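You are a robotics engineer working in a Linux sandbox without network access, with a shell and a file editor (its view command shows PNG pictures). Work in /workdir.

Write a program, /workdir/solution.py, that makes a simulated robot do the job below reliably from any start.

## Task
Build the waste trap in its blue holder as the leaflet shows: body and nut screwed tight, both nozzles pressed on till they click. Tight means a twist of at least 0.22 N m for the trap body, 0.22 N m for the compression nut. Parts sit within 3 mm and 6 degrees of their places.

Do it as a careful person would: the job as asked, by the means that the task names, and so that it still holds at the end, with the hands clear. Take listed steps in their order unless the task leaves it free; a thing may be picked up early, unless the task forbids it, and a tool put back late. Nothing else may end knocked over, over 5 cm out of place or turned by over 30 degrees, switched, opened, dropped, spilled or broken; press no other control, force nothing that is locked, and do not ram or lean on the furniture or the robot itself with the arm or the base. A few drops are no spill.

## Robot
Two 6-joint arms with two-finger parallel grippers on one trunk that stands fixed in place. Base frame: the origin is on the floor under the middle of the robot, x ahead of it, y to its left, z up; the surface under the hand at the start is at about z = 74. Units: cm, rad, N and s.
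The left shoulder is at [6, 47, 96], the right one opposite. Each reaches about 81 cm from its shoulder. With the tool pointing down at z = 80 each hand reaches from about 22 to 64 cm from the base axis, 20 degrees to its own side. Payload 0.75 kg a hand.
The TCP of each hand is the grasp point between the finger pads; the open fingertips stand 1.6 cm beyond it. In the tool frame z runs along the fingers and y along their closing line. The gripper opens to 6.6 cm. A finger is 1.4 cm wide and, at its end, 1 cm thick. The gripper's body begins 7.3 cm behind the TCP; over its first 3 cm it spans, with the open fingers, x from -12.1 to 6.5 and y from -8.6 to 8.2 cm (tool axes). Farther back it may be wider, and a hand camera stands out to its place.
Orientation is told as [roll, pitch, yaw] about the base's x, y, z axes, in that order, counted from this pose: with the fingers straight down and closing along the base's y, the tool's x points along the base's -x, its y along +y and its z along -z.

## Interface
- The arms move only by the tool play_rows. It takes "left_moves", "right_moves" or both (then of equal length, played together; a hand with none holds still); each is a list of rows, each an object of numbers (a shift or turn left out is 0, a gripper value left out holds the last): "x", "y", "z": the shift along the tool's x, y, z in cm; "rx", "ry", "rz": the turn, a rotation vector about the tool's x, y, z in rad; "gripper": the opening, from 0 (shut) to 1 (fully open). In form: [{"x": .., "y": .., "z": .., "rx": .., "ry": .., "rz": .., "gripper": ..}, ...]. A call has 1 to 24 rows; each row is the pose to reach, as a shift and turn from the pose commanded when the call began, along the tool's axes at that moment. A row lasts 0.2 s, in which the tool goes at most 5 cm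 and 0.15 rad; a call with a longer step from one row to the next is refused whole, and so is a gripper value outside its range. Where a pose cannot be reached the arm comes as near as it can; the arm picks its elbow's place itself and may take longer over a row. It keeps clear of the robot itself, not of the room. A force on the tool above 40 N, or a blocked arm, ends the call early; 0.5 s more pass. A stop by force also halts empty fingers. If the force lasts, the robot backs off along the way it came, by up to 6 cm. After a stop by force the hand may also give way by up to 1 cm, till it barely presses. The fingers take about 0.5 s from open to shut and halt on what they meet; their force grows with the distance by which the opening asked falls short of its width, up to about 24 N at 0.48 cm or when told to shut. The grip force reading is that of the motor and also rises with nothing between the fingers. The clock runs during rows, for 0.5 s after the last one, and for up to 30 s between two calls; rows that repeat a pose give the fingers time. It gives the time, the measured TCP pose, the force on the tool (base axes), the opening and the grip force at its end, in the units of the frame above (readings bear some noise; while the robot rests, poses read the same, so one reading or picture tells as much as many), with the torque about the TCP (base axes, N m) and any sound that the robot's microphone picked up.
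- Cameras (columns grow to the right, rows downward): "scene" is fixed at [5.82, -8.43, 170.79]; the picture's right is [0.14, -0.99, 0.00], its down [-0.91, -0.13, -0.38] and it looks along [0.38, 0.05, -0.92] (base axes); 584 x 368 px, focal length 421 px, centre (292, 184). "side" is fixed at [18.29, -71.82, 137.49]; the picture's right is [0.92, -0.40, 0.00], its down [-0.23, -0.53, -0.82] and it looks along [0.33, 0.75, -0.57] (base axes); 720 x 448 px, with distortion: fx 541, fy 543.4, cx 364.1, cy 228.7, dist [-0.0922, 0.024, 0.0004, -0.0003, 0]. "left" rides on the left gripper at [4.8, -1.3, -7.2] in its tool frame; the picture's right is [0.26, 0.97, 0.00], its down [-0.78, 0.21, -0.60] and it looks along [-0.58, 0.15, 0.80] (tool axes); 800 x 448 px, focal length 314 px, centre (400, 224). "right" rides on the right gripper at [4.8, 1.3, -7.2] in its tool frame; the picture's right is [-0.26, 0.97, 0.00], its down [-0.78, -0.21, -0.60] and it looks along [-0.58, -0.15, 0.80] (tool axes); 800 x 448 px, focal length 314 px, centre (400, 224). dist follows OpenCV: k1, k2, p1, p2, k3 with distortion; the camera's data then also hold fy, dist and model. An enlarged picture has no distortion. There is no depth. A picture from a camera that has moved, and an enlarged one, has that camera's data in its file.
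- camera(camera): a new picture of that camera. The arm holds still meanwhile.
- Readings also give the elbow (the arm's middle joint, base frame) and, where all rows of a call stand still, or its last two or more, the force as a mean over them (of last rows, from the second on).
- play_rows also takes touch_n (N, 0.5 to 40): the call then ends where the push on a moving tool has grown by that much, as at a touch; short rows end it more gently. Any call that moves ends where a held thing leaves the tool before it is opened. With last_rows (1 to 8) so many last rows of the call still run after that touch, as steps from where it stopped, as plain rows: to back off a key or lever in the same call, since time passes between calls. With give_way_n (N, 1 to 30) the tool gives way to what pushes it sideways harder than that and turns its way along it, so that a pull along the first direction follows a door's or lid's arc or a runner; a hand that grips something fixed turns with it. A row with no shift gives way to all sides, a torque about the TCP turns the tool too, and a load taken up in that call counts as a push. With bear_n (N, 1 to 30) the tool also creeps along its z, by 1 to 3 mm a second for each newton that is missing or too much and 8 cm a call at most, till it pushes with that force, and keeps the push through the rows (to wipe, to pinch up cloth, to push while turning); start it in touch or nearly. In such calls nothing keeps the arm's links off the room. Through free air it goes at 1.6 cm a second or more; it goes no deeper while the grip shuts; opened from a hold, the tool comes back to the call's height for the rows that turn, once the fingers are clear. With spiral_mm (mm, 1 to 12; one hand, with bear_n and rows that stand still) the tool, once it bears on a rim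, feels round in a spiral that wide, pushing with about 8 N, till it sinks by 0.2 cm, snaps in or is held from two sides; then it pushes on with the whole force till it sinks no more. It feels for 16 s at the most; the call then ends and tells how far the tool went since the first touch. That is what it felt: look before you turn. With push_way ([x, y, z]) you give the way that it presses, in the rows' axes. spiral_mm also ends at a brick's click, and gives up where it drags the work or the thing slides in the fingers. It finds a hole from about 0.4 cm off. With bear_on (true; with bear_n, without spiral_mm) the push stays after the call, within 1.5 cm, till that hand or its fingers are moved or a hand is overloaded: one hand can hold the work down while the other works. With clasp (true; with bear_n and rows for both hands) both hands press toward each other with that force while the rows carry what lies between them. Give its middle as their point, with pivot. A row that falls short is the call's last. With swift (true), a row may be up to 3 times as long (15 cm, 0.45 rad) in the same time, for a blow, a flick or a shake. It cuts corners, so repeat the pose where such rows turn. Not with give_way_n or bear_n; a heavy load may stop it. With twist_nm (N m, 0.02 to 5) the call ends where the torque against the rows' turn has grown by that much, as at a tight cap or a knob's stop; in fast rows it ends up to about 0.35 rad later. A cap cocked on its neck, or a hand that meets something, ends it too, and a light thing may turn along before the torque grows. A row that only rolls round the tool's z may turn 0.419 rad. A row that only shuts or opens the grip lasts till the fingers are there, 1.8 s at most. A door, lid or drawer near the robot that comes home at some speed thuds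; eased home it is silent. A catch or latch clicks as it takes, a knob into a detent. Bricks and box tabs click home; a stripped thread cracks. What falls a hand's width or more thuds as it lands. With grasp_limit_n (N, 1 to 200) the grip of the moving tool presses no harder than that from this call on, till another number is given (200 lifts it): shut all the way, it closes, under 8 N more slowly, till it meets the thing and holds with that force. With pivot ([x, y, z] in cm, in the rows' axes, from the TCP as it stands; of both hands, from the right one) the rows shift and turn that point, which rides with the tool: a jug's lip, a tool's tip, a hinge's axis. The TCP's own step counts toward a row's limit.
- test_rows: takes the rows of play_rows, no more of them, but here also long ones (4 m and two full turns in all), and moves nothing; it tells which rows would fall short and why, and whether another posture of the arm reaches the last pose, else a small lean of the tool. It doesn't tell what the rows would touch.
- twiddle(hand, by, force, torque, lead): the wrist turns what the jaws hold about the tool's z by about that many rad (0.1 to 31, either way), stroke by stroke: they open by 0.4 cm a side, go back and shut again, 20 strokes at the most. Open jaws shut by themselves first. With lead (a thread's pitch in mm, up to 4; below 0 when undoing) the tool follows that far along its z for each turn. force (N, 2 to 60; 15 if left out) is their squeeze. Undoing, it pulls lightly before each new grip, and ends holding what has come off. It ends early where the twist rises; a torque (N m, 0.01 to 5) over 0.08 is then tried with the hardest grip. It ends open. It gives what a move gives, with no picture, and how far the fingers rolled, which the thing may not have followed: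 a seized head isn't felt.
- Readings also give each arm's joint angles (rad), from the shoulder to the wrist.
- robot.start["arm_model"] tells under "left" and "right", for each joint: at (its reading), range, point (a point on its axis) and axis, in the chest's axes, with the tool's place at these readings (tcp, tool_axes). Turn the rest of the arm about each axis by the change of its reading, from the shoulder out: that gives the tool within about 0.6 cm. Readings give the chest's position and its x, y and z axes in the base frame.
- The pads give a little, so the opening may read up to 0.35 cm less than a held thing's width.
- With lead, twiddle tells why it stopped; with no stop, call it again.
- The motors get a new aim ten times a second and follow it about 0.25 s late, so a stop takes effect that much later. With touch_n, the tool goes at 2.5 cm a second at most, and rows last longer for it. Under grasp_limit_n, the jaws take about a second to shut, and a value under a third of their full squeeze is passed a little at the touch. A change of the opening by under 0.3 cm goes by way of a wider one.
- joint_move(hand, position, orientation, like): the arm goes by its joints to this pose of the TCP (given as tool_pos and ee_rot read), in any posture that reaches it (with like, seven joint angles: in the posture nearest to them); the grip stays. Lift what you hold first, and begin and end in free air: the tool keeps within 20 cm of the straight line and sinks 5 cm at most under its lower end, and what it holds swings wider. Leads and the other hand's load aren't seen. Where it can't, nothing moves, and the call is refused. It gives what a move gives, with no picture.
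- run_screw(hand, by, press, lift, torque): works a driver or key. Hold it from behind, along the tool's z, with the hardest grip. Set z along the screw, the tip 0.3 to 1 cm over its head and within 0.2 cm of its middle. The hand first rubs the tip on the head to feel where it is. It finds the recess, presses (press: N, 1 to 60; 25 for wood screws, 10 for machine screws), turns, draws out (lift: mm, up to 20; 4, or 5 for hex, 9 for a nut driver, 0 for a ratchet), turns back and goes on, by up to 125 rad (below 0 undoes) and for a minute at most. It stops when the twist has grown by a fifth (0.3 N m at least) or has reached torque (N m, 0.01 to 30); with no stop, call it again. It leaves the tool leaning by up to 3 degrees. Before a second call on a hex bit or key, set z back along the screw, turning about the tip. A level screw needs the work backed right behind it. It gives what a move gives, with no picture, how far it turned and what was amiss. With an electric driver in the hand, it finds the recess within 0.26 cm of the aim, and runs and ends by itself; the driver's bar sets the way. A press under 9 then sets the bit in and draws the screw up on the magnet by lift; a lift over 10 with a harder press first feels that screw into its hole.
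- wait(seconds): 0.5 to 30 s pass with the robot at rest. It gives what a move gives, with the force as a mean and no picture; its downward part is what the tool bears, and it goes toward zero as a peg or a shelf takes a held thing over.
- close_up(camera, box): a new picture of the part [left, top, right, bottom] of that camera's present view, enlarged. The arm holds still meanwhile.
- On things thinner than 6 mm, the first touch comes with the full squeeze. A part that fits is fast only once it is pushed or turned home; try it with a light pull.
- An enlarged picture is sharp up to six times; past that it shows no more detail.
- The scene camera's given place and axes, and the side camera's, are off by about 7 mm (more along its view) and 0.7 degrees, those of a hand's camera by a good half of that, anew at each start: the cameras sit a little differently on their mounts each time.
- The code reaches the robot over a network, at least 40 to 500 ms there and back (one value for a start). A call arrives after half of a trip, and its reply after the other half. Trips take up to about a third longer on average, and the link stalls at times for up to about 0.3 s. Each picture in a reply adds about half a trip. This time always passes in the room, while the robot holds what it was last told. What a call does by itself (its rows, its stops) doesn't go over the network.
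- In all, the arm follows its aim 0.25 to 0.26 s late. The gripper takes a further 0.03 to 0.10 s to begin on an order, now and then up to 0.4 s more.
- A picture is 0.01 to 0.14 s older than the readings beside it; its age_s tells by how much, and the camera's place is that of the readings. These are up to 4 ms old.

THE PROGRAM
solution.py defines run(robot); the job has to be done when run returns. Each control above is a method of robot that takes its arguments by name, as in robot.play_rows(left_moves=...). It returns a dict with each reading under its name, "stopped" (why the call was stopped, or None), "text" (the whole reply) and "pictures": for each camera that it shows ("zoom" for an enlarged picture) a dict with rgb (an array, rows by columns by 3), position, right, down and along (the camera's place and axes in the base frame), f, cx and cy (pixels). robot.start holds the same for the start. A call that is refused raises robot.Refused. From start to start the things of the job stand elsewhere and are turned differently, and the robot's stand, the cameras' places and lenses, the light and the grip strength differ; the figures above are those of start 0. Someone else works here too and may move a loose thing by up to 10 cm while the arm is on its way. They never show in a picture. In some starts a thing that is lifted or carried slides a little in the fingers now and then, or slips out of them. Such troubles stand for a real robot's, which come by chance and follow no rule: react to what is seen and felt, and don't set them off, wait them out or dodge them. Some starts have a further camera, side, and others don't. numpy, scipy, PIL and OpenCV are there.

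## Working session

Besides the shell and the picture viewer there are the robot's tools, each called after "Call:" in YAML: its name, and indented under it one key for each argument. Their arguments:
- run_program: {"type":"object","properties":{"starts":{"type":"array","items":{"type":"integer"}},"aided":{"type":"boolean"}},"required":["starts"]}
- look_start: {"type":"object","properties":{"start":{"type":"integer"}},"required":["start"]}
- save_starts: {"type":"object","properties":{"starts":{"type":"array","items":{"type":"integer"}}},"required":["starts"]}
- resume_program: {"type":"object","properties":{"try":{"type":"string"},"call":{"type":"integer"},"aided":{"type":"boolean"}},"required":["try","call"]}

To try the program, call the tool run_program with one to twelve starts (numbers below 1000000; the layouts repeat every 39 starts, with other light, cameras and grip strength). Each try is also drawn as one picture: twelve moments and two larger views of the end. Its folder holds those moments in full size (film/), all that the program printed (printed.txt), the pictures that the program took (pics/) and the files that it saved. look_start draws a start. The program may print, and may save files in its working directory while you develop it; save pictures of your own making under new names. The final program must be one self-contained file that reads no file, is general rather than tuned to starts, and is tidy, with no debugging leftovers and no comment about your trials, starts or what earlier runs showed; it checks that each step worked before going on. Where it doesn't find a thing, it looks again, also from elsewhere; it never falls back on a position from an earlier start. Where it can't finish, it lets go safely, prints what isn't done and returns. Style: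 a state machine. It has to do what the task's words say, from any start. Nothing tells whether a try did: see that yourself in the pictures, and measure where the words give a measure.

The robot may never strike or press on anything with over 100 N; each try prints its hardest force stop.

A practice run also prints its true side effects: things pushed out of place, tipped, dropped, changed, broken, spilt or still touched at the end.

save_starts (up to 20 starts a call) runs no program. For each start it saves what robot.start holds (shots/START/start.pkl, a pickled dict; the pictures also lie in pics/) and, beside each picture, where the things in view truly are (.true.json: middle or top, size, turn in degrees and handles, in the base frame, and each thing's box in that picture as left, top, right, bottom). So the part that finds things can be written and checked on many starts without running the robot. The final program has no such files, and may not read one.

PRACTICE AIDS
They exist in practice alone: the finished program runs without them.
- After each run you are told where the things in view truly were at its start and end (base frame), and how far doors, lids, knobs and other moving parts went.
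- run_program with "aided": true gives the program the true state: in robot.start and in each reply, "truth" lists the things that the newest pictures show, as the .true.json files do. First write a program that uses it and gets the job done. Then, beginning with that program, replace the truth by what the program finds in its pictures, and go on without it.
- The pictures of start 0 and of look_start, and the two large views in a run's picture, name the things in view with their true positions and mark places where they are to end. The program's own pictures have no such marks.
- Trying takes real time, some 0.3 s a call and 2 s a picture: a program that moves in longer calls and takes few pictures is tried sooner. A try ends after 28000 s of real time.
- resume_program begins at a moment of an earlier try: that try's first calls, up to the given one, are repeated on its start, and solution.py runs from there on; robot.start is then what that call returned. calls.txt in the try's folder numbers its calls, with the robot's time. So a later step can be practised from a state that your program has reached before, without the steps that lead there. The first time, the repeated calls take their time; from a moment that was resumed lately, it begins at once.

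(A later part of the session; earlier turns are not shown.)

```bash
cd /workdir/dev; cat p0_head.py p3_steps.py p7_arm.py
```

```text
"""Builds the waste trap in its holder, step by step as the leaflet shows.

Units are cm, rad, N and s. Poses are 4 x 4 matrices in the base frame unless said otherwise.
"""
import functools
import itertools

import cv2
import numpy as np
from scipy import ndimage
from scipy.spatial import ConvexHull
from scipy.spatial.transform import Rotation

TABLE = 74.0
UP = np.array([0.0, 0.0, 1.0])


class Trouble(Exception):
    """Something has not gone as it should."""


# ---------------------------------------------------------------- poses

def rot_x(a):
    c, s = np.cos(a), np.sin(a)
    return np.array([[1, 0, 0], [0, c, -s], [0, s, c]])


def rot_y(a):
    c, s = np.cos(a), np.sin(a)
    return np.array([[c, 0, s], [0, 1, 0], [-s, 0, c]])


def rot_z(a):
    c, s = np.cos(a), np.sin(a)
    return np.array([[c, -s, 0], [s, c, 0], [0, 0, 1]])


def rot_exp(w):
    return cv2.Rodrigues(np.array(w, float))[0]


def rot_log(R):
    return Rotation.from_matrix(R).as_rotvec()


def pose(p=(0, 0, 0), R=None):
    T = np.eye(4)
    T[:3, 3] = p
    if R is not None:
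        T[:3, :3] = R
    return T


def inverse(T):
    return pose(-T[:3, :3].T @ T[:3, 3], T[:3, :3].T)


def carry(T, points):
    return np.asarray(points, float) @ T[:3, :3].T + T[:3, 3]


def twist(T):
    """Shift and rotation vector of a pose, as six numbers."""
    return np.concatenate([T[:3, 3], rot_log(T[:3, :3])])


def untwist(x):
    return pose(x[:3], rot_exp(x[3:]))


def adjoint(T):
    """Carries a small shift and turn from the axes of the pose T into those of its parent."""
    R = T[:3, :3]
    return np.block([[R, np.cross(T[:3, 3], R.T).T], [np.zeros((3, 3)), R]])


def shifted(T, d):
    return pose(T[:3, 3] + d, T[:3, :3])


def unit(v):
    v = np.asarray(v, float)
    return v / (np.linalg.norm(v, axis=-1, keepdims=True) + 1e-12)


def wrap(a, period=2 * np.pi):
    return (a + period / 2) % period - period / 2


def swing(a, b):
    """The smallest rotation that takes direction a to direction b."""
    a, b = unit(a), unit(b)
    n = np.cross(a, b)
    return rot_exp(unit(n) * np.arctan2(np.linalg.norm(n), a @ b))


def heading(T):
    return np.arctan2(T[1, 0], T[0, 0])


def lean(T):
    return np.arccos(np.clip(T[2, 2], -1, 1))


# ---------------------------------------------------------------- what the leaflet shows

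TURNS = np.arange(24) * np.pi / 12
THREAD_PITCH, THREAD_ANGLE = 0.31, 15.865
ACROSS = -np.pi / 2


class Step:
    """A part's place on its base, by the heights of its foot there.

    It meets the base at entry and may be let go below caught. The hand takes it down to rest, and it ends
    at seat. It may go in at any of the yaws, which are counted from the holder."""

    def __init__(self, name, base, heights, aside=0.0, yaws=TURNS, stride=0.6, fastening=None):
        self.name, self.base, self.aside, self.yaws = name, base, aside, yaws
        self.entry, self.caught, self.rest, self.seat = heights
        self.stride, self.fastening = stride, fastening


PIPE = Step("pipe", "body", (8.55, 7.0, 4.0, 4.0), yaws=(ACROSS, -ACROSS), stride=1.0)
STEPS = (
    Step("bottom", "holder", (2.82, 2.4, 1.2, 1.2), yaws=TURNS[::4], stride=0.8),
    Step("catcher", "bottom", (5.6, 5.2, 2.1, 2.1), stride=0.9),
    Step("seal", "bottom", (5.6, 5.2, 4.0, 4.0)),
    Step("body", "bottom", (5.6, 5.48, 5.28, 4.5), yaws=(ACROSS + THREAD_ANGLE,), fastening="thread"),
    Step("cone", "body", (7.8, 7.95, 7.6, 7.42)),
    Step("nut", "body", (8.25, 7.6, 7.32, 6.47), fastening="thread"),
    PIPE,
    Step("valve", "pipe", (9.5, 9.2, 8.0, 8.0), aside=4.8),
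    Step("valve", "pipe", (9.5, 9.2, 8.0, 8.0), aside=-4.8),
    Step("nozzle", "pipe", (10.8, 9.25, 9.0, 8.55), aside=4.8, fastening="click"),
    Step("nozzle", "pipe", (10.8, 9.25, 9.0, 8.55), aside=-4.8, fastening="click"),
    Step("washer", "pipe", (11.5, 11.38, 11.0, 10.77)),
)
# How high above its rest each part comes in from the side.
LIFT = {step.name: step.entry + 2.0 - step.rest for step in STEPS}


# ---------------------------------------------------------------- one arm with its hand and camera

OPEN = 6.6
# Half the dead band that friction gives each joint: the command must lead the joint by this much.
DEAD_BAND = np.array([0.002, 0.0135, 0.007, 0.003, 0.003, 0.002])
# How far the readings may be off: the six joints, the shoulder's place, and the hand on the wrist.
FAULT_SPREAD = np.array([0.008, 0.012, 0.012, 0.035, 0.035, 0.06, 0.4, 0.4, 0.4, 0.1, 0.1, 0.25, 0.005, 0.005, 0.02])
LOCAL_SPREAD = np.array([0.08, 0.08, 0.08, 0.004, 0.004, 0.004])


class Arm:
    """Moves one hand by true poses. Its pictures teach it how these differ from its readings."""

    def __init__(self, robot, side):
        self.robot, self.side = robot, side
        self.held, self.held_width, self.clicked, self.shunned = None, 0.0, False, []
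        self.linkage = Linkage(robot.start["arm_model"][side], np.array(robot.start["chest position"]))
        self.faults, self.fault_spread, self.local_fault = np.zeros(15), np.diag(FAULT_SPREAD ** 2), np.zeros(6)
        self.tool, self.lead, self.trim, self.gains = Frame(np.eye(4)), np.zeros(6), np.zeros(6), np.ones(3)
        self.fingers = [Frame(np.eye(4), self.tool, solid) for solid in FINGERS.values()]
        self.q = np.delete(robot.start[side + "_joint angles"], 2)
        self.fitted_at = self.q
        self.read(robot.start)
        self.mount = inverse(self.linkage.tool(self.q)) @ camera_pose(robot.start["pictures"][side])
        self.camera = Frame(self.mount, self.tool)
        self.home = self.joints(pose((24, np.sign(self.linkage.shoulder[1]) * 45, 106), DOWN))

    def model(self, q, faults):
        return shifted(self.linkage.tool(q + faults[:6]), faults[6:9]) @ untwist(faults[9:])

    def true(self, q):
        """The pose that the tool truly has when the joints read q."""
        return self.model(q, self.faults) @ untwist(self.local_fault)

    def joints(self, T):
        """The joint readings that put the tool truly at T, or None beyond reach."""
        T = T @ inverse(untwist(self.faults[9:]) @ untwist(self.local_fault))
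        q = self.linkage.solve(shifted(T, -self.faults[6:9]))
        return None if q is None else q - self.faults[:6]

    def note(self, reading):
        q = self.linkage.solve(reading)
        if q is not None:
            self.local_fault *= np.exp(-np.abs(q - self.q).max() / 0.4)
            self.q = q
        self.tool.local = self.true(self.q)

    def read(self, reply):
        value = {key[len(self.side) + 1:]: item for key, item in reply.items() if key.startswith(self.side + "_")}
        self.note(pose(value["tool_pos"], Rotation.from_euler("xyz", value["ee_rot"]).as_matrix() @ DOWN))
        self.opening, self.moment, self.reply = value["opening"], np.array(value["moment"]), reply
        for sign, finger in zip(FINGERS, self.fingers):
            finger.local = pose((0, sign * self.opening / 2, 0))

    def view(self):
        """A new picture from the hand's camera."""
        picture, before = self.robot.camera(camera=self.side)["pictures"][self.side], self.q
        self.note(camera_pose(picture) @ inverse(self.mount))
        self.lead = self.lead - (self.q - before)
        return View(picture, self.camera, self.gains)

    def find_fingers(self, view):
        """Learns from the open fingers in a view how the camera truly sits on the hand."""
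        self.camera.believe([0.3, 0.3, 0.4, 0.004, 0.004, 0.004])
        align(view, self.fingers, self.fingers, self.camera)
        fit([view], self.fingers, self.fingers, (8, 4, 2), [self.camera])
        self.camera.believe(None)

    def fault_slopes(self):
        here = inverse(self.model(self.q, self.faults))
        return np.column_stack([twist(here @ self.model(self.q, self.faults + step)) / 1e-4
                                for step in 1e-4 * np.eye(15)])

    def doubt(self):
        """Lets a fit move the tool as far as its true pose is still unknown."""
        slopes = self.fault_slopes()
        self.tool.local = self.model(self.q, self.faults)
        self.tool.believe(slopes @ self.fault_spread @ slopes.T + np.diag(LOCAL_SPREAD ** 2))
        self.tool.local = self.true(self.q)

    def learn(self):
        """Takes the fitted pose of the tool into the estimate of the readings' faults."""
        gain = self.fault_spread @ self.fault_slopes().T @ np.linalg.inv(self.tool.spread)
        self.faults = self.faults + gain @ self.tool.drift()
        self.fault_spread = self.fault_spread + 0.7 * gain @ (self.tool.fitted_spread - self.tool.spread) @ gain.T
        self.local_fault, self.fitted_at = twist(inverse(self.model(self.q, self.faults)) @ self.tool.T), self.q

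    def play(self, path, opening=None, touching=False, **options):
        """Follows joint readings row by row, with the command ahead of each joint by its dead band.

        In free air the command then falls back, so that the joints rest. In touch it stays as a push."""
        last, lead, wanted, commands = self.q, self.lead, np.clip(self.lead, -DEAD_BAND, DEAD_BAND), []
        for q in path:
            moving = np.abs(q - last) > 0.0015
            wanted, last = np.where(moving, np.sign(q - last) * DEAD_BAND, wanted), np.where(moving, q, last)
            lead = wanted if len(path) < 4 else lead + np.clip(wanted - lead, -0.008, 0.008)
            commands.append(q + lead)
        if path and not touching:
            commands += [commands[-1], commands[-1], path[-1]]
        before, through = self.q, self.command(commands, opening, **options)
        if not touching:
            self.lead = np.where(np.abs(self.q - before) > 0.002, 0.6, 0.0) * self.lead
            if not through:
                raise Trouble(f"the {self.side} hand was stopped on its way")
        return through

    def command(self, commands, opening=None, **options):
        """Sends joint commands as they are, and tells whether they all ran."""
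        for first in range(0, len(commands), 24):
            origin, part = inverse(self.linkage.tool(self.q + self.lead)), commands[first:first + 24]
            grip = {} if opening is None else {"gripper": min(opening / OPEN, 1.0)}
            rows = [dict(zip(("x", "y", "z", "rx", "ry", "rz"), twist(origin @ self.linkage.tool(q)).tolist()), **grip)
                    for q in part]
            self.send("play_rows", **{self.side + "_moves": rows}, **options)
            if self.reply["stopped"]:
                return False
            self.lead = part[-1] - self.q
        return True

    def send(self, control, **arguments):
        self.read(getattr(self.robot, control)(**arguments))
        self.lead = np.zeros(6)
        self.clicked = self.clicked or any(sound in self.reply["text"] for sound in ("click", "snap"))
        if self.held and self.opening < 0.5 * self.held_width:
            raise Trouble(f"the {self.held.name} has left the fingers")

    @property
    def torque(self):
        """The torque of the last joint."""
        return abs(self.moment @ self.linkage.tool(self.q)[:3, 2])

    def stay(self, opening=None, rows=1, **options):
        """Holds the command as it is, and moves only the fingers."""
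        aim, row = self.q + self.lead, {"x": 0.0} if opening is None else {"gripper": min(opening / OPEN, 1.0)}
        self.send("play_rows", **{self.side + "_moves": [row] * rows}, **options)
        self.lead = aim - self.q

    def line(self, T, pace):
        """Joint readings along the straight way to a true pose, as far as the arm reaches."""
        start, turn = self.tool.T, rot_log(self.tool.T[:3, :3].T @ T[:3, :3])
        shift, path = T[:3, 3] - start[:3, 3], []
        count = int(max(np.linalg.norm(shift) / pace, np.linalg.norm(turn) / min(0.06 * pace, 0.1))) + 1
        for share in np.arange(1, count + 1) / count:
            q = self.joints(pose(start[:3, 3] + share * shift, start[:3, :3] @ rot_exp(share * turn)))
            if q is None or not self.linkage.allows(q) or np.abs(q - (path[-1] if path else self.q)).max() > 1:
                break
            path.append(q)
        return path

    def move(self, T, pace=1.5, **options):
        return self.play(self.line(T, pace), **options)

    def sweep(self, *stops):
        """Goes through joint readings by the direct way of the joints, starting and ending gently."""
        fine = np.vstack([self.q] + [np.linspace(a, b, int(np.abs(b - a).max() / 0.04) + 2)[1:]
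                                     for a, b in zip((self.q, *stops), stops)])
        poses = [self.linkage.tool(q) for q in fine]
        steps = np.array([twist(inverse(a) @ b) for a, b in zip(poses, poses[1:])])
        rows = np.maximum(np.linalg.norm(steps[:, :3], axis=1) / 3.8, np.linalg.norm(steps[:, 3:], axis=1) / 0.115)
        gone = np.cumsum(rows) - rows / 2
        times = np.r_[0, np.cumsum(rows / np.minimum(0.25 + 0.3 * np.minimum(gone, rows.sum() - gone), 1))]
        ticks = np.linspace(0, times[-1], int(times[-1]) + 2)[1:]
        return self.play(list(np.column_stack([np.interp(ticks, times, angles) for angles in fine.T])))

    def miss(self, T, point):
        """How far a point of the tool is from where the pose T would put it."""
        return carry(self.tool.T, point) - carry(T, point)

    def settle(self, T, point, across, height, tries):
        """Corrects small errors of a point of the tool, at last by the light wrist joints alone.

        A hand that is too low presses on nothing, so it gets twice the tries."""
        for attempt in range(2 * tries):
            miss, turn = self.miss(T, point), rot_log(self.tool.T[:3, :3] @ T[:3, :3].T)
            if attempt >= tries and miss[2] > -height:
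                break
            if abs(miss[2]) > height or np.linalg.norm(miss[:2]) > 0.3 or np.linalg.norm(turn) > 0.025:
                self.move(T)
            elif np.linalg.norm(miss[:2]) > across:
                self.play([self.q + self.wrist_turn(-miss[:2], point)])
            else:
                break

    def stroke(self, T, wobble=0):
        """Pushes the held part toward the tool pose T. The wrist alone keeps its foot in line, and wobbles it."""
        foot, wrist = self.held.local[:3, 3], pose(-WRIST * UP)
        if (q := self.joints(T)) is None or np.abs(q - self.q).max() > 0.5:
            raise Trouble("the seat is out of reach")
        axis, path = unit(foot + WRIST * UP), [(self.q + q + self.trim) / 2, q + self.trim]
        turn = min(0.08 * wobble, 0.22, 0.04 / (np.linalg.norm(T[:2, :3] @ axis) + 0.01))
        for phase in np.arange(1, 12 if wobble else 0) * np.pi / 6:
            turned = T @ wrist @ pose(R=rot_exp(turn * np.sin(phase) * axis)) @ inverse(wrist)
            aside = 0.22 * (wobble - 1) * np.array([np.cos(phase), np.sin(phase)])
            path.append(q + self.trim + wrap(self.joints(turned) - q).clip(-0.5, 0.5) + self.wrist_turn(aside, foot))
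        self.play(path + [q + self.trim], touching=True)
        self.trim = np.clip(self.trim + self.wrist_turn(-0.8 * self.miss(T, foot)[:2], foot), -0.04, 0.04)

    def wrist_turn(self, shift, point):
        """The turn of the wrist that shifts a point of the tool sideways by that much."""
        turns = np.eye(6)[3:5]
        slopes = np.column_stack([self.miss(self.true(self.q - 0.001 * turn), point)[:2] / 0.001 for turn in turns])
        return np.linalg.solve(slopes.T @ slopes + 4 * np.eye(2), slopes.T @ shift) @ turns
```

```bash
cd /workdir/dev; cat p4_shapes.py devhook.py br.sh lg.sh; ls /workdir | head -80; df -h /workdir | tail -1
```

```text
# ---------------------------------------------------------------- the things of the job, z = 0 at the foot

def turned(paint, *profile, at=None):
    return Lathe(profile, paint, at)


def holder_shape():
    wall = [(3.92, 1.2), (3.92, 2.82), (2.8, 2.82), (2.61, 2.65), (2.61, 1.2)]
    sides = [Block([(*hexagon(r)[j], z) for r, z in wall for j in (k - 1, k)], SLATE) for k in range(6)]
    screws = [turned(STEEL, (0, 1.1), (0.3, 1.1), (0.3, 1.42), (0, 1.42), at=pose((x, y, 0)))
              for x in (-4, 4) for y in (-5, 5)]
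    return Solid(box(-4.98, 4.98, -5.97, 5.97, 0, 1.2, SLATE), *sides, *screws)


def leaflet_shape():
    """A sheet that leans back from its foot; only its lower edges stand out against the table."""
    sheet = [[(0.525 * z + back, y, z) for back in (0, 0.3) for z in heights for y in (-21, 21)]
             for heights in ((0.1, 10), (10, 26.3))]
    return Solid(Block(sheet[0], WHITE, [(0, 1), (0, 2), (1, 3)]), Block(sheet[1], WHITE, []))


def body_shape():
    shell = turned(WHITE, (2.9, 0), (2.9, 5.77), (2.2, 5.77), (2.2, 7.8), (1.89, 7.8), (1.64, 7.35),
                   (1.64, 5.5), (2.5, 5.5), (2.5, 0))
    outlet = turned(WHITE, (0, 2.51), (1.6, 2.51), (1.6, 4.52), (1.95, 4.52), (1.95, 6), (1.33, 6), (1.33, 3),
                    (0, 3), at=pose((0, 0, 3.48), rot_y(np.pi / 2)))
    return Solid(shell, outlet)


def pipe_shape():
    tube = turned(WHITE, (1.28, 0), (1.6, 0), (1.6, 10.03), (2.1, 10.03), (2.1, 11.5), (1.28, 11.5))
    sockets = [turned(WHITE, (0, 6.4), (1.255, 6.4), (1.255, 9.5), (0.86, 9.5), (0.86, 8), (0, 8),
                      at=pose((side * 4.8, 0, 0))) for side in (-1, 1)]
    arms = [turned(WHITE, (0, 1.36), (0.91, 1.36), (0.91, 3.9), (0, 3.9),
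                   at=pose((0, 0, 7), rot_y(side * np.pi / 2))) for side in (-1, 1)]
    return Solid(tube, *sockets, *arms)


def finger_shape(side):
    """One finger in the tool frame, with y counted from its pad."""
    mirror = [1, side, 1]
    blade = [(0.87, -0.04, 1.6), (0.87, 0.16, 1.6), (-0.11, -0.04, 1.6), (-0.11, 0.16, 1.6),
             (1.78, 0.4, -3), (1.78, 2.18, -3), (-2.11, 0.51, -4), (-2.11, 2.2, -4)]
    root = [(1.8, 0.5, -3), (1.8, 2.3, -3), (-2.3, 0.6, -4), (-2.3, 2.3, -4),
            (-3.4, 0.8, -7.3), (-3.4, 2.4, -7.3), (2.2, 0.7, -7.3), (2.2, 2.4, -7.3)]
    knuckle = [(2 + 1.25 * np.cos(t), y, 1.25 * np.sin(t) - 5.6) for t in np.arange(10) * np.pi / 5
               for y in (0.55, 2.35)]
    return Solid(Block(np.multiply(blade, mirror), BLACK, [(1, 5), (0, 2), (2, 6)]),
                 Block(np.multiply(root, mirror), BLACK, []), Block(np.multiply(knuckle, mirror), BLACK, []))


FINGERS = {side: finger_shape(side) for side in (1, -1)}

SHAPES = {
    "holder": holder_shape(),
    "mat": Solid(box(-12, 22, -25, 25, -1, -0.5, MAT, [])),
    "neighbours": Solid(*(box(-14, 28, side * near, side * 70, 0, high, NOTHING)
                          for side in (1, -1) for near, high in ((32.5, 2), (37, 8)))),
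    "plinth": Solid(box(-20, 19.4, -70, 70, 78, 83.9, NOTHING)),
    "board": Solid(box(-3.6, 3.6, -19, 19, 0, 0.78, SAGE), box(-3.4, 3.4, 14.15, 15.9, 0.78, 1.58, SAGE),
                   turned(SAGE, (0, 0.78), (1.21, 0.78), (1.21, 2.85), (0, 2.85), at=pose((0, -12.5, 0)))),
    "leaflet": leaflet_shape(),
    "bottom": Solid(turned(WHITE, (0, 2.02), (2.82, 2.02), (2.82, 4.06), (2.44, 4.06), (2.44, 5.6), (2.11, 5.6),
                           (2.11, 2.48), (0, 2.48)), prism(hexagon(2.44), 0, 2.02, WHITE)),
    "catcher": Solid(turned(BLUE, (0, 0), (1.85, 0), (1.97, 0.15), (1.97, 2.28), (1.73, 2.28), (1.73, 0.2),
                            (0.355, 0.2), (0.355, 3.78), (0.65, 3.78), (0.65, 5), (0, 5))),
    "seal": Solid(turned(BLACK, (2.57, 0), (2.825, 0), (2.88, 0.055), (2.88, 0.445), (2.825, 0.5), (2.57, 0.5),
                         (2.515, 0.445), (2.515, 0.055))),
    "body": body_shape(),
    "cone": Solid(turned(RED, (1.65, 0), (1.72, 0), (1.87, 0.45), (2.145, 0.45), (2.145, 0.9), (1.68, 0.9))),
    "nut": Solid(turned(GREY, (2.3, 0), (2.64, 0), (2.64, 2.2), (1.78, 2.2), (1.64, 2.05), (1.64, 1.9),
                        (2.3, 1.9))),
    "pipe": pipe_shape(),
    "valve": Solid(turned(YELLOW, (0, 0), (0.69, 0), (0.8, 0.12), (0.8, 1.47), (0.6, 1.47), (0.6, 2.68),
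                          (0.48, 2.8), (0, 2.8))),
    "nozzle": Solid(turned(GREY, (1.3, 0), (1.62, 0), (1.62, 1.3), (1.02, 1.3), (1.05, 3.8), (0.9, 4.4),
                           (0.68, 4.4), (0.68, 1), (1.3, 1))),
    "washer": Solid(turned(GREEN, (0.95, 0), (1.2, 0), (1.2, 0.73), (1.99, 0.73), (1.99, 1.2), (0.95, 1.2))),
}




# ================================================================ DEV ONLY
import pickle, time, os, sys, traceback
NAME={'trap bottom':'bottom','crumb catcher':'catcher','large seal':'seal','cone washer':'cone','inlet pipe':'pipe','check valve':'valve','inlet washer':'washer','trap body':'body','compression nut':'nut','hose nozzle':'nozzle','parts board':'board'}
np.set_printoptions(precision=2,suppress=True,linewidth=200)
JOB=[None]
class Proxy:
    def __init__(s,robot): s.robot=robot; s.n=0; s.start=robot.start; s.Refused=robot.Refused; s.truth=robot.start.get('truth'); s.t=0
    def __getstate__(s): return dict(n=s.n,start=dict(s.start,pictures={k:dict(p,rgb=np.zeros(p['rgb'].shape[:2]+(0,))) for k,p in s.start['pictures'].items()}),truth=None,t=s.t)
    def __getattr__(s,k):
        if k.startswith('__') or k=='robot': raise AttributeError(k)
        def call(**kw):
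            r=getattr(s.robot,k)(**kw); s.n+=1; s.t=r.get('time',s.t)
            if r.get('truth'): s.truth=r['truth']
            if k not in('camera','close_up'):
                lines=[l for l in r['text'].split('\n') if not l.startswith(('left','right','chest','time','stopped','stops so far'))]
                if lines or r['stopped']: log(f'   ! [{s.n}] {(r["stopped"] or "").split("; the commanded")[0]} | '+' '.join(lines)[:300])
            return r
        return call
def log(*a):
    with open('log.txt','a') as f: __builtins__['print'](*a,file=f) if isinstance(__builtins__,dict) else __builtins__.print(*a,file=f)
def print(*a): log('>>',*a); sys.stdout.write(' '.join(map(str,a))+'\n')
def draw(view,room,tag,spacing=5.0):
    im=np.clip(view.rgb[:,:,::-1],0,255).astype(np.uint8).copy()
    for t in room:
        o=Outline(view,t,room,spacing)
        for p in o.pixels:
            q=p.round().astype(int); im[q[1],q[0]]=(0,255,255) if hasattr(t,'name') else (255,0,255)
    cv2.imwrite(f'v_{tag}.jpg',im,[cv2.IMWRITE_JPEG_QUALITY,90])
def tw(x): return f'{x[:3]} {np.degrees(x[3:]).round(1)}'
def wrapped(cls,name):
    def deco(f):
        old=getattr(cls,name); g=lambda self,*a,**k: f(old,self,*a,**k); g.__name__=name; setattr(cls,name,g)
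    return deco
@wrapped(Arm,'read')
def _(old,self,reply):
    old(self,reply); self.force=np.array(reply.get(self.side+'_mean force',reply[self.side+'_force']))
@wrapped(Room,'look')
def _(old,self,arm,*a):
    f0,l0=arm.faults.copy(),arm.local_fault.copy(); before={t:t.local for t in self.things}
    view=old(self,arm,*a); d=twist(inverse(arm.model(arm.q,f0)@untwist(l0))@arm.tool.T)
    draw(view,self.in_sight(),f'{self.robot.n:03d}')
    mv={t:twist(inverse(before[t])@t.local) for t in self.things}
    log(f'  . look {self.robot.n} {arm.side[0]} {tw(d)}', ' '.join(f'{t.name}{tw(m)}' for t,m in mv.items() if np.linalg.norm(m[:3])>.12 or np.linalg.norm(m[3:5])>.02))
    return view
@wrapped(Room,'pin')
def _(old,self,view,t):
    T=t.T; a=agreement(view,t,self.in_sight()); m=old(self,view,t)
    if m!=a: draw(view,self.in_sight(),f'{self.robot.n:03d}')
    log(f'  {"." if m==a and m>.3 else "?"} pin {t.name} {a:.2f}'+(f' -> {m:.2f} moved {t.T[:3,3]-T[:3,3]} lean {np.degrees(lean(T)):.0f}->{np.degrees(lean(t.T)):.0f}' if m!=a else ''))
    return m
@wrapped(Room,'search')
def _(old,self,view,name,*a):
    t=old(self,view,name,*a)
    if t is None or JOB[0].arm is not None or lean(t.T)>.2: log(f'  search {name}:',t and f'{t.middle} lean {np.degrees(lean(t.T)):.0f}')
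    return t
@wrapped(Room,'revise')
def _(old,self,view):
    old(self,view); draw(view,self.things,f'{self.robot.n:03d}',4)
def where():
    j=JOB[0]; T=j.seating(j.part); a=j.arm
    return f'{T[:3,3]} lean {np.degrees(lean(T)):.1f} yaw {np.degrees(heading(j.part.T)):.0f} F {a.force.round()} op {a.opening}'
def truth():
    j=JOB[0]
    if j.robot.truth: log('  . truth',' '.join(f"{NAME[u['name']]} {np.round(np.array(u['centre'][:2])-j.room.holder.T[:2,3],1)} {u['foot_top_z'][0]} t{u['tilt']} y{u['yaw']:.0f};" for u in j.robot.truth if u['name'] in NAME and np.linalg.norm(u['centre'][:2]-j.room.holder.T[:2,3])<6 and u['centre'][2]>76))
@wrapped(Arm,'play')
def _(old,self,path,*a,**k):
    r=old(self,path,*a,**k)
    if k.get('touching') and len(path)>1 and JOB[0].steps and 'twist_nm' not in k: log('  . touch',where())
    return r
@wrapped(Job,'grip')
def _(old,self,w):
    miss=carry(inverse(self.part.T)@self.arm.tool.T,PINCH)
    try: old(self,w)
    finally: log(f'  . grip {self.arm.opening} of {w}',miss)
@wrapped(Wrench,'wind')
def _(old,self,angle,rate,tw_):
    q=self.done; r=old(self,angle,rate,tw_); log(f'  . wind p{self.pitch} t{tw_} {angle:.2f} got {self.done-q:.2f} M {self.arm.torque:.2f} {self.arm.moment} q2 {self.arm.q[2]:.2f}',where()); return r
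@wrapped(Wrench,'tighten')
def _(old,self):
    q=self.arm.q[5]; r=old(self); log(f'  tighten {r} by {abs(self.arm.q[5]-q):.3f} M {self.arm.torque:.2f}',where()); return r
def state(name):
    @wrapped(Job,name)
    def _(old,self):
        log(f'{name} [{self.robot.n}] t={self.robot.t:.0f}', self.step.name if self.steps else '')
        if name in('choose','screw') and self.setbacks==0: save(self,name)
        t0=time.process_time(); step=self.steps and self.step; r=old(self)
        if name=='choose' and r==self.fetch:
            w=self.way; log(f'  plan {w.arm.side} score {w.score:.2f} pitch {np.degrees(w.hold.pitch):.0f} detour {w.detour} from {w.thing.middle} lean {np.degrees(lean(w.thing.T)):.0f} {w.thing.name} to {w.goal[:3,3]} lean {np.degrees(lean(w.goal)):.0f} cpu {time.process_time()-t0:.1f}')
        if name=='check':
            T=self.part.local; log(f'  seated {r==self.advance} {step.name} {T[:3,3]-[step.aside,0,0]} lean {np.degrees(lean(T)):.1f} yaw {np.degrees(heading(self.part.T)):.0f} (seat {step.seat})'); truth()
        if name in('hover','stuck'): log('  . after',where())
        return r
for _n in 'survey search choose fetch set_down hover insert stuck press release check screw recover finish'.split(): state(_n)
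DROP=[]; STOP="cone"; ARMED=[False]; DICE=[None]
@wrapped(Job,'travel')
def _(old,self,arm,T=None):
    ARMED[0]=bool(arm.held and arm.held.name in DROP and T is not None)
    try: old(self,arm,T)
    finally: ARMED[0]=False
@wrapped(Arm,'command')
def _(old,self,commands,opening=None,**o):
    if not(ARMED[0] and self.held): return old(self,commands,opening,**o)
    ARMED[0]=False; DROP.remove(self.held.name); k=min(int(DICE[0].uniform(.15,.75)*len(commands))+1,20); part=commands[:k+3]
    origin=inverse(self.linkage.tool(self.q+self.lead))
    rows=[dict(zip(("x","y","z","rx","ry","rz"),twist(origin@self.linkage.tool(q)).tolist())) for q in part]
    rows[k-1]['gripper']=min((self.held_width+1.2)/OPEN,1)
    self.read(self.robot.play_rows(**{self.side+'_moves':rows})); log('>> PROVOKED drop of',self.held.name,'at',(self.held.middle-JOB[0].room.holder.T[:3,3]).round(1))
    self.stay(0.0); self.opening=0; raise Trouble('provoked')
@wrapped(Job,'advance')
def _(old,self):
    r=old(self); return self.finish if STOP and not any(s.name==STOP for s in self.steps) else r
def truly(name):
    log('  ? truly',[(np.round(u['centre'],1).tolist(),u['tilt']) for u in JOB[0].robot.truth or () if NAME.get(u['name'])==name])
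@wrapped(Room,'revise')
def _(old,self,view):
    old(self,view)
    if JOB[0].arm is not None and JOB[0].steps: truly(JOB[0].step.name)
@wrapped(Job,'sight')
def _(old,self,*a):
    p=self.part; sure=p.sure; r=old(self,*a)
    if not r or (not sure and (p.name in self.room.tumbled or lean(p.T)>.6)):
        log('  ? sight',r,[(t.middle.round(1).tolist(),round(np.degrees(lean(t.T)))) for t in self.room.loose(p.name)]); truly(p.name)
    return r
@wrapped(Job,'plan')
def _(old,self):
    try: old(self)
    except Trouble:
        save(self,'noway'); log('  ? noway',[(t.middle.round(1).tolist(),t.T[:3,2].round(2).tolist(),t.sure) for t in self.room.loose(self.step.name)]); raise
@wrapped(Job,'let_go')
def _(old,self,*a):
    t=self.robot.t; old(self,*a); log(f'  . opened {self.arm.opening} of {min(self.arm.held_width+.8,OPEN):.2f} grip {self.arm.reply.get(self.arm.side+"_grip_force")} F {self.arm.force.round()} dt {self.robot.t-t:.1f}')
class Saver(pickle.Pickler):
    def persistent_id(s,o):
        if isinstance(o,type) and globals().get(o.__name__) is o and o.__module__==__name__: return ('g',o.__name__)
        if isinstance(o,Solid):
            for k,v in list(SHAPES.items())+list(FINGERS.items()):
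                if v is o: return ('s',k)
        if isinstance(o,Step):
            for k,v in enumerate(STEPS):
                if v is o: return ('t',k)
        if isinstance(o,View): return ('n',0)
class Loader(pickle.Unpickler):
    def persistent_load(s,p): return {'g':lambda k:globals()[k],'s':lambda k:{**SHAPES,**FINGERS}[k],'t':lambda k:STEPS[k],'n':lambda k:None}[p[0]](p[1])
def save(job,tag):
    for a in job.arms: a.reply={k:v for k,v in a.reply.items() if k!='pictures'}
    with open(f'ck_{job.robot.n:03d}_{tag}.pkl','wb') as f: Saver(f).dump(job)
def compare(job):
    for u in job.robot.truth or ():
        if u['name'] in NAME:
            ts=job.room.named(NAME[u['name']])
            if not ts: log('  MISSING',u['name'],u['centre']); continue
            t=min(ts,key=lambda t:np.linalg.norm(t.middle-u['centre'])); e=t.middle-u['centre']; dl=np.degrees(lean(t.T))-u['tilt']
            log('  '+('BAD' if np.linalg.norm(e)>1.0 or abs(dl)>20 else '.'),t.name,e.round(1),f'lean {np.degrees(lean(t.T)):.0f} true {u["tilt"]}')
def surveyed(robot):
    job=JOB[0]=Job(Proxy(robot)); job.robot.truth=None; seen={}
    old=job.room.calibrate
    def cal(view):
        views=old(view); [draw(v,job.room.in_sight(),f'cal{i}') for i,v in enumerate(views)]; return views
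    job.room.calibrate=cal
    job.survey(); del job.room.calibrate; job.robot.truth=robot.camera(camera='scene').get('truth'); compare(job); log('missing',job.room.missing()); save(job,'choose')
def run(robot):
    try:
        if RESUME=='survey': return surveyed(robot)
        if RESUME:
            job=Loader(open(RESUME,'rb')).load(); job.robot.robot=robot; job.robot.Refused=robot.Refused; first=RESUME.rsplit('_',1)[1][:-4]
        else: job,first=Job(Proxy(robot)),'survey'
        DICE[0]=np.random.default_rng(int(1e4*np.abs(job.robot.start['left_force']).sum()+1e3*np.abs(job.robot.start['pictures']['scene']['position']).sum()))
        if CHOICE: DROP.extend(DICE[0].choice(CHOICE[1],CHOICE[0],replace=False).tolist()); log('drops',DROP)
        JOB[0]=job; job.run(getattr(job,first))
    except Exception: log(traceback.format_exc())
RESUME=None; CHOICE=None
#!/bin/bash
# brief: only notable lines with the preceding state line
for s in "${@:2}"; do echo "== $s"; awk '/^[a-z_]+ \[[0-9]+\]/{st=$1 $2 $4; next} /^>>|^  \? |seated False|detour True|^  search|Traceback|Error|^   ! .*stopped in.*(force|left the|block)/{l=st" "$0; gsub(/ +/," ",l); k=$0; if(k!=last) print substr(l,1,170); last=k}' /workdir/runs/$1_start$s/log.txt; done
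#!/bin/bash
# lg.sh RUN START FROM TO [all]
f=/workdir/runs/$1_start$2/log.txt
awk -v a=$3 -v b=$4 '/^[a-z_]+ \[[0-9]+\]/{n=substr($2,2)+0} n>=a&&n<=b' $f | { if [ -z "$5" ]; then grep -v '^  \. '; else grep -v '^  \. truth'; fi; } | cut -c1-${W:-190}
dev
pics
runs
shots
solution.py
start0
/dev/vda        252G  9.0G   73G  11% /
```

```bash
cd /workdir/runs; ls | tr '\n' ' ' | tail -c 1500; echo; for d in 046_start*; do echo "== $d"; awk '/^hover .* cone/{p=1} p' $d/log.txt | cut -c1-170 | head -70; done
```

```text
34 032_start236 032_start238 032_start241 032_start243 032_start244 032_start247 032_start251 032_start255 032_start258 033_start123 033_start236 034_start274 034_start275 034_start276 034_start277 034_start279 034_start280 034_start282 034_start283 034_start286 034_start290 034_start292 034_start294 035_start25 035_start26 035_start27 035_start28 035_start29 035_start30 035_start31 035_start32 035_start33 035_start34 035_start35 035_start36 037_start107 037_start108 037_start112 037_start16 037_start19 037_start27 037_start29 037_start30 037_start34 037_start68 037_start69 037_start73 038_start112 038_start147 038_start151 038_start69 039_start312 039_start313 039_start314 039_start315 039_start316 039_start317 039_start318 039_start319 039_start320 039_start321 039_start37 039_start38 040_start322 040_start323 040_start324 040_start325 040_start326 040_start327 040_start328 040_start329 040_start330 040_start331 040_start332 040_start333 041_start333 042_start326 042_start333 043_start326 043_start333 043_start334 043_start335 043_start336 043_start337 043_start338 043_start339 043_start340 043_start341 043_start342 043_start343 044_start344 044_start345 044_start346 044_start347 044_start348 044_start349 044_start350 044_start351 044_start352 044_start353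 044_start354 044_start355 045_start356 045_start357 045_start358 045_start359 045_start360 045_start361 045_start362 045_start363 045_start364 045_start365 045_start366 045_start367 046_start357 046_start358 046_start360 
== 046_start357
hover [200] t=439 cone
  . look 202 l [ 0.03  0.01 -0.02] [ 0. -0. -0.] 
  . pin cone 0.38
  . look 204 l [0.   0.02 0.01] [-0.  0. -0.] 
  . pin cone 0.40
  . after [ 0.01 -0.07  8.63] lean 0.4 yaw -44 F [ 3. -3. -2.] op 4.15
insert [207] t=454 cone
  . touch [ 0.05 -0.14  8.05] lean 0.2 yaw -44 F [-9.  6.  2.] op 4.15
  . touch [0.23 0.02 7.96] lean 0.6 yaw -45 F [-4.  4.  5.] op 4.15
  . touch [ 0.2  -0.07  7.81] lean 0.7 yaw -45 F [-1. -0.  8.] op 4.15
  . touch [ 0.15 -0.04  7.81] lean 1.0 yaw -45 F [-1. -1. 10.] op 4.15
  . touch [0.11 0.1  7.61] lean 1.5 yaw -45 F [ 3. -4.  9.] op 4.15
release [212] t=465 cone
  . opened 5.06 of 5.09 grip 0.1 F [ 2. -2.  5.] dt 1.8
check [216] t=470 cone
  . look 217 l [ 0.02 -0.01 -0.01] [-0. -0. -0.] cone[ 0.04 -0.02 -0.13] [-0.3 -0.5  0. ]
  . pin cone 0.56
  seated True cone [0.04 0.01 7.47] lean 0.6 yaw -42 (seat 7.42)
  . truth bottom [-0.5 -0. ] 75.2 t0 y-90; catcher [-0.4  0.1] 77.3 t0 y59; seal [-0.4 -0. ] 79.2 t0 y-91; cone [-0.5 -0. ] 87.1 t0 y-155; body [-0.4 -1.5] 79.7 t0 y-87;
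finish [217] t=470 nut
>> Not done: nut, pipe, valve, valve, nozzle, nozzle, washer
== 046_start358
hover [197] t=469 cone
  . look 199 l [0.   0.01 0.06] [ 0.1 -0.   0.1] 
  . pin cone 0.63
  . look 201 l [-0.    0.   -0.02] [ 0.  0. -0.] 
  . pin cone 0.64
  . after [ 0.01 -0.01  8.91] lean 0.3 yaw -15 F [ 4. -5.  0.] op 4.2
insert [203] t=484 cone
  . touch [0.13 0.01 8.38] lean 0.2 yaw -15 F [-5.  4.  2.] op 4.2
  . touch [-0.08  0.01  7.87] lean 0.2 yaw -15 F [-0. -0.  3.] op 4.2
  . touch [0.07 0.18 7.89] lean 0.6 yaw -15 F [ 1. -2. 11.] op 4.2
  . touch [0.06 0.16 7.8 ] lean 0.9 yaw -14 F [-3.  2. 11.] op 4.21
stuck [207] t=492 cone
  . look 208 l [ 0.03 -0.   -0.02] [-0.  -0.  -0.1] cone[-0.02  0.01 -0.01] [1.1 2.  0. ]
  . pin cone 0.62
>> Setback: the cone doesn't go in
  . after [-0.26 -0.18  9.21] lean 1.8 yaw -14 F [ 1. -2. -5.] op 4.19
hover [209] t=497 cone
  . look 211 l [-0.03 -0.01  0.03] [ 0.  -0.   0.1] 
  . pin cone 0.63
  . look 213 l [ 0.03  0.02 -0.01] [-0.  0. -0.] 
  . pin cone 0.63
  . after [ 0.04 -0.    8.91] lean 0.3 yaw -15 F [ 6. -6. -1.] op 4.19
insert [215] t=508 cone
  . touch [-0.12  0.02  8.4 ] lean 0.2 yaw -15 F [ 1. -1.  3.] op 4.19
  . touch [ 0.07 -0.09  7.98] lean 0.5 yaw -15 F [ 0. -1.  4.] op 4.19
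  . touch [0.06 0.11 7.92] lean 0.6 yaw -15 F [-6.  6.  5.] op 4.19
  . touch [0.09 0.24 7.9 ] lean 1.2 yaw -15 F [-0.  1. 11.] op 4.19
stuck [219] t=515 cone
  . look 220 l [ 0.   -0.01 -0.01] [-0. -0. -0.] 
  . pin cone 0.63
  . after [ 0.01 -0.04  7.84] lean 1.4 yaw -15 F [-0.  1. 11.] op 4.19
release [220] t=515 cone
  . opened 5.1 of 5.09 grip 0.0 F [ 5. -5.  4.] dt 3.8
check [224] t=523 cone
  . look 225 l [-0.    0.02  0.  ] [-0.  0.  0.] cone[-0.07  0.   -0.35] [-0.1 -1.1 -0. ]
  . pin cone 0.67
  seated True cone [-0.02 -0.07  7.45] lean 1.1 yaw -15 (seat 7.42)
  . truth bottom [-0.  -0.2] 75.2 t0 y150; catcher [ 0.1 -0.1] 77.3 t0 y-167; seal [-0.  -0.2] 79.2 t0 y-115; cone [-0.1 -0.2] 87.1 t0 y21; body [-0.  -1.7] 79.7 t0 y-88;
finish [225] t=523 nut
>> Not done: nut, pipe, valve, valve, nozzle, nozzle, washer
== 046_start360
hover [221] t=504 cone
  . look 223 l [-0.01  0.06  0.02] [-0.1 -0.1 -0. ] 
  . pin cone 0.62
  . look 225 l [-0.01 -0.01 -0.01] [ 0.  0. -0.] 
  . pin cone 0.62
  . after [ 0.08 -0.01  8.96] lean 0.7 yaw 60 F [-2.  1. -1.] op 4.13
insert [226] t=516 cone
  . touch [-0.19  0.24  8.52] lean 0.4 yaw 60 F [ 0. -0.  4.] op 4.13
  . touch [-0.06 -0.23  7.86] lean 1.0 yaw 60 F [ 1. -1.  4.] op 4.13
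  . touch [ 0.2  -0.08  7.81] lean 0.5 yaw 60 F [ 3. -4. 14.] op 4.13
  . touch [0.26 0.07 7.72] lean 0.9 yaw 61 F [-2.  1. 11.] op 4.13
release [230] t=523 cone
  . opened 5.02 of 5.09 grip 0.1 F [ 7. -9.  4.] dt 2.1
check [234] t=529 cone
  . look 235 l [-0.03  0.04 -0.02] [ 0.   0.1 -0. ] cone[ 0.04 -0.07 -0.28] [-0.1  0.  -0. ]
  . pin cone 0.66
  seated True cone [-0.    0.08  7.44] lean 0.1 yaw 63 (seat 7.42)
  . truth bottom [0.5 0.3] 75.2 t0 y-150; catcher [0.5 0.3] 77.3 t0 y133; seal [0.5 0.3] 79.2 t0 y-177; cone [0.5 0.3] 87.1 t0 y79; body [ 0.6 -1.3] 79.7 t0 y-88;
finish [235] t=529 nut
>> Not done: nut, pipe, valve, valve, nozzle, nozzle, washer
```

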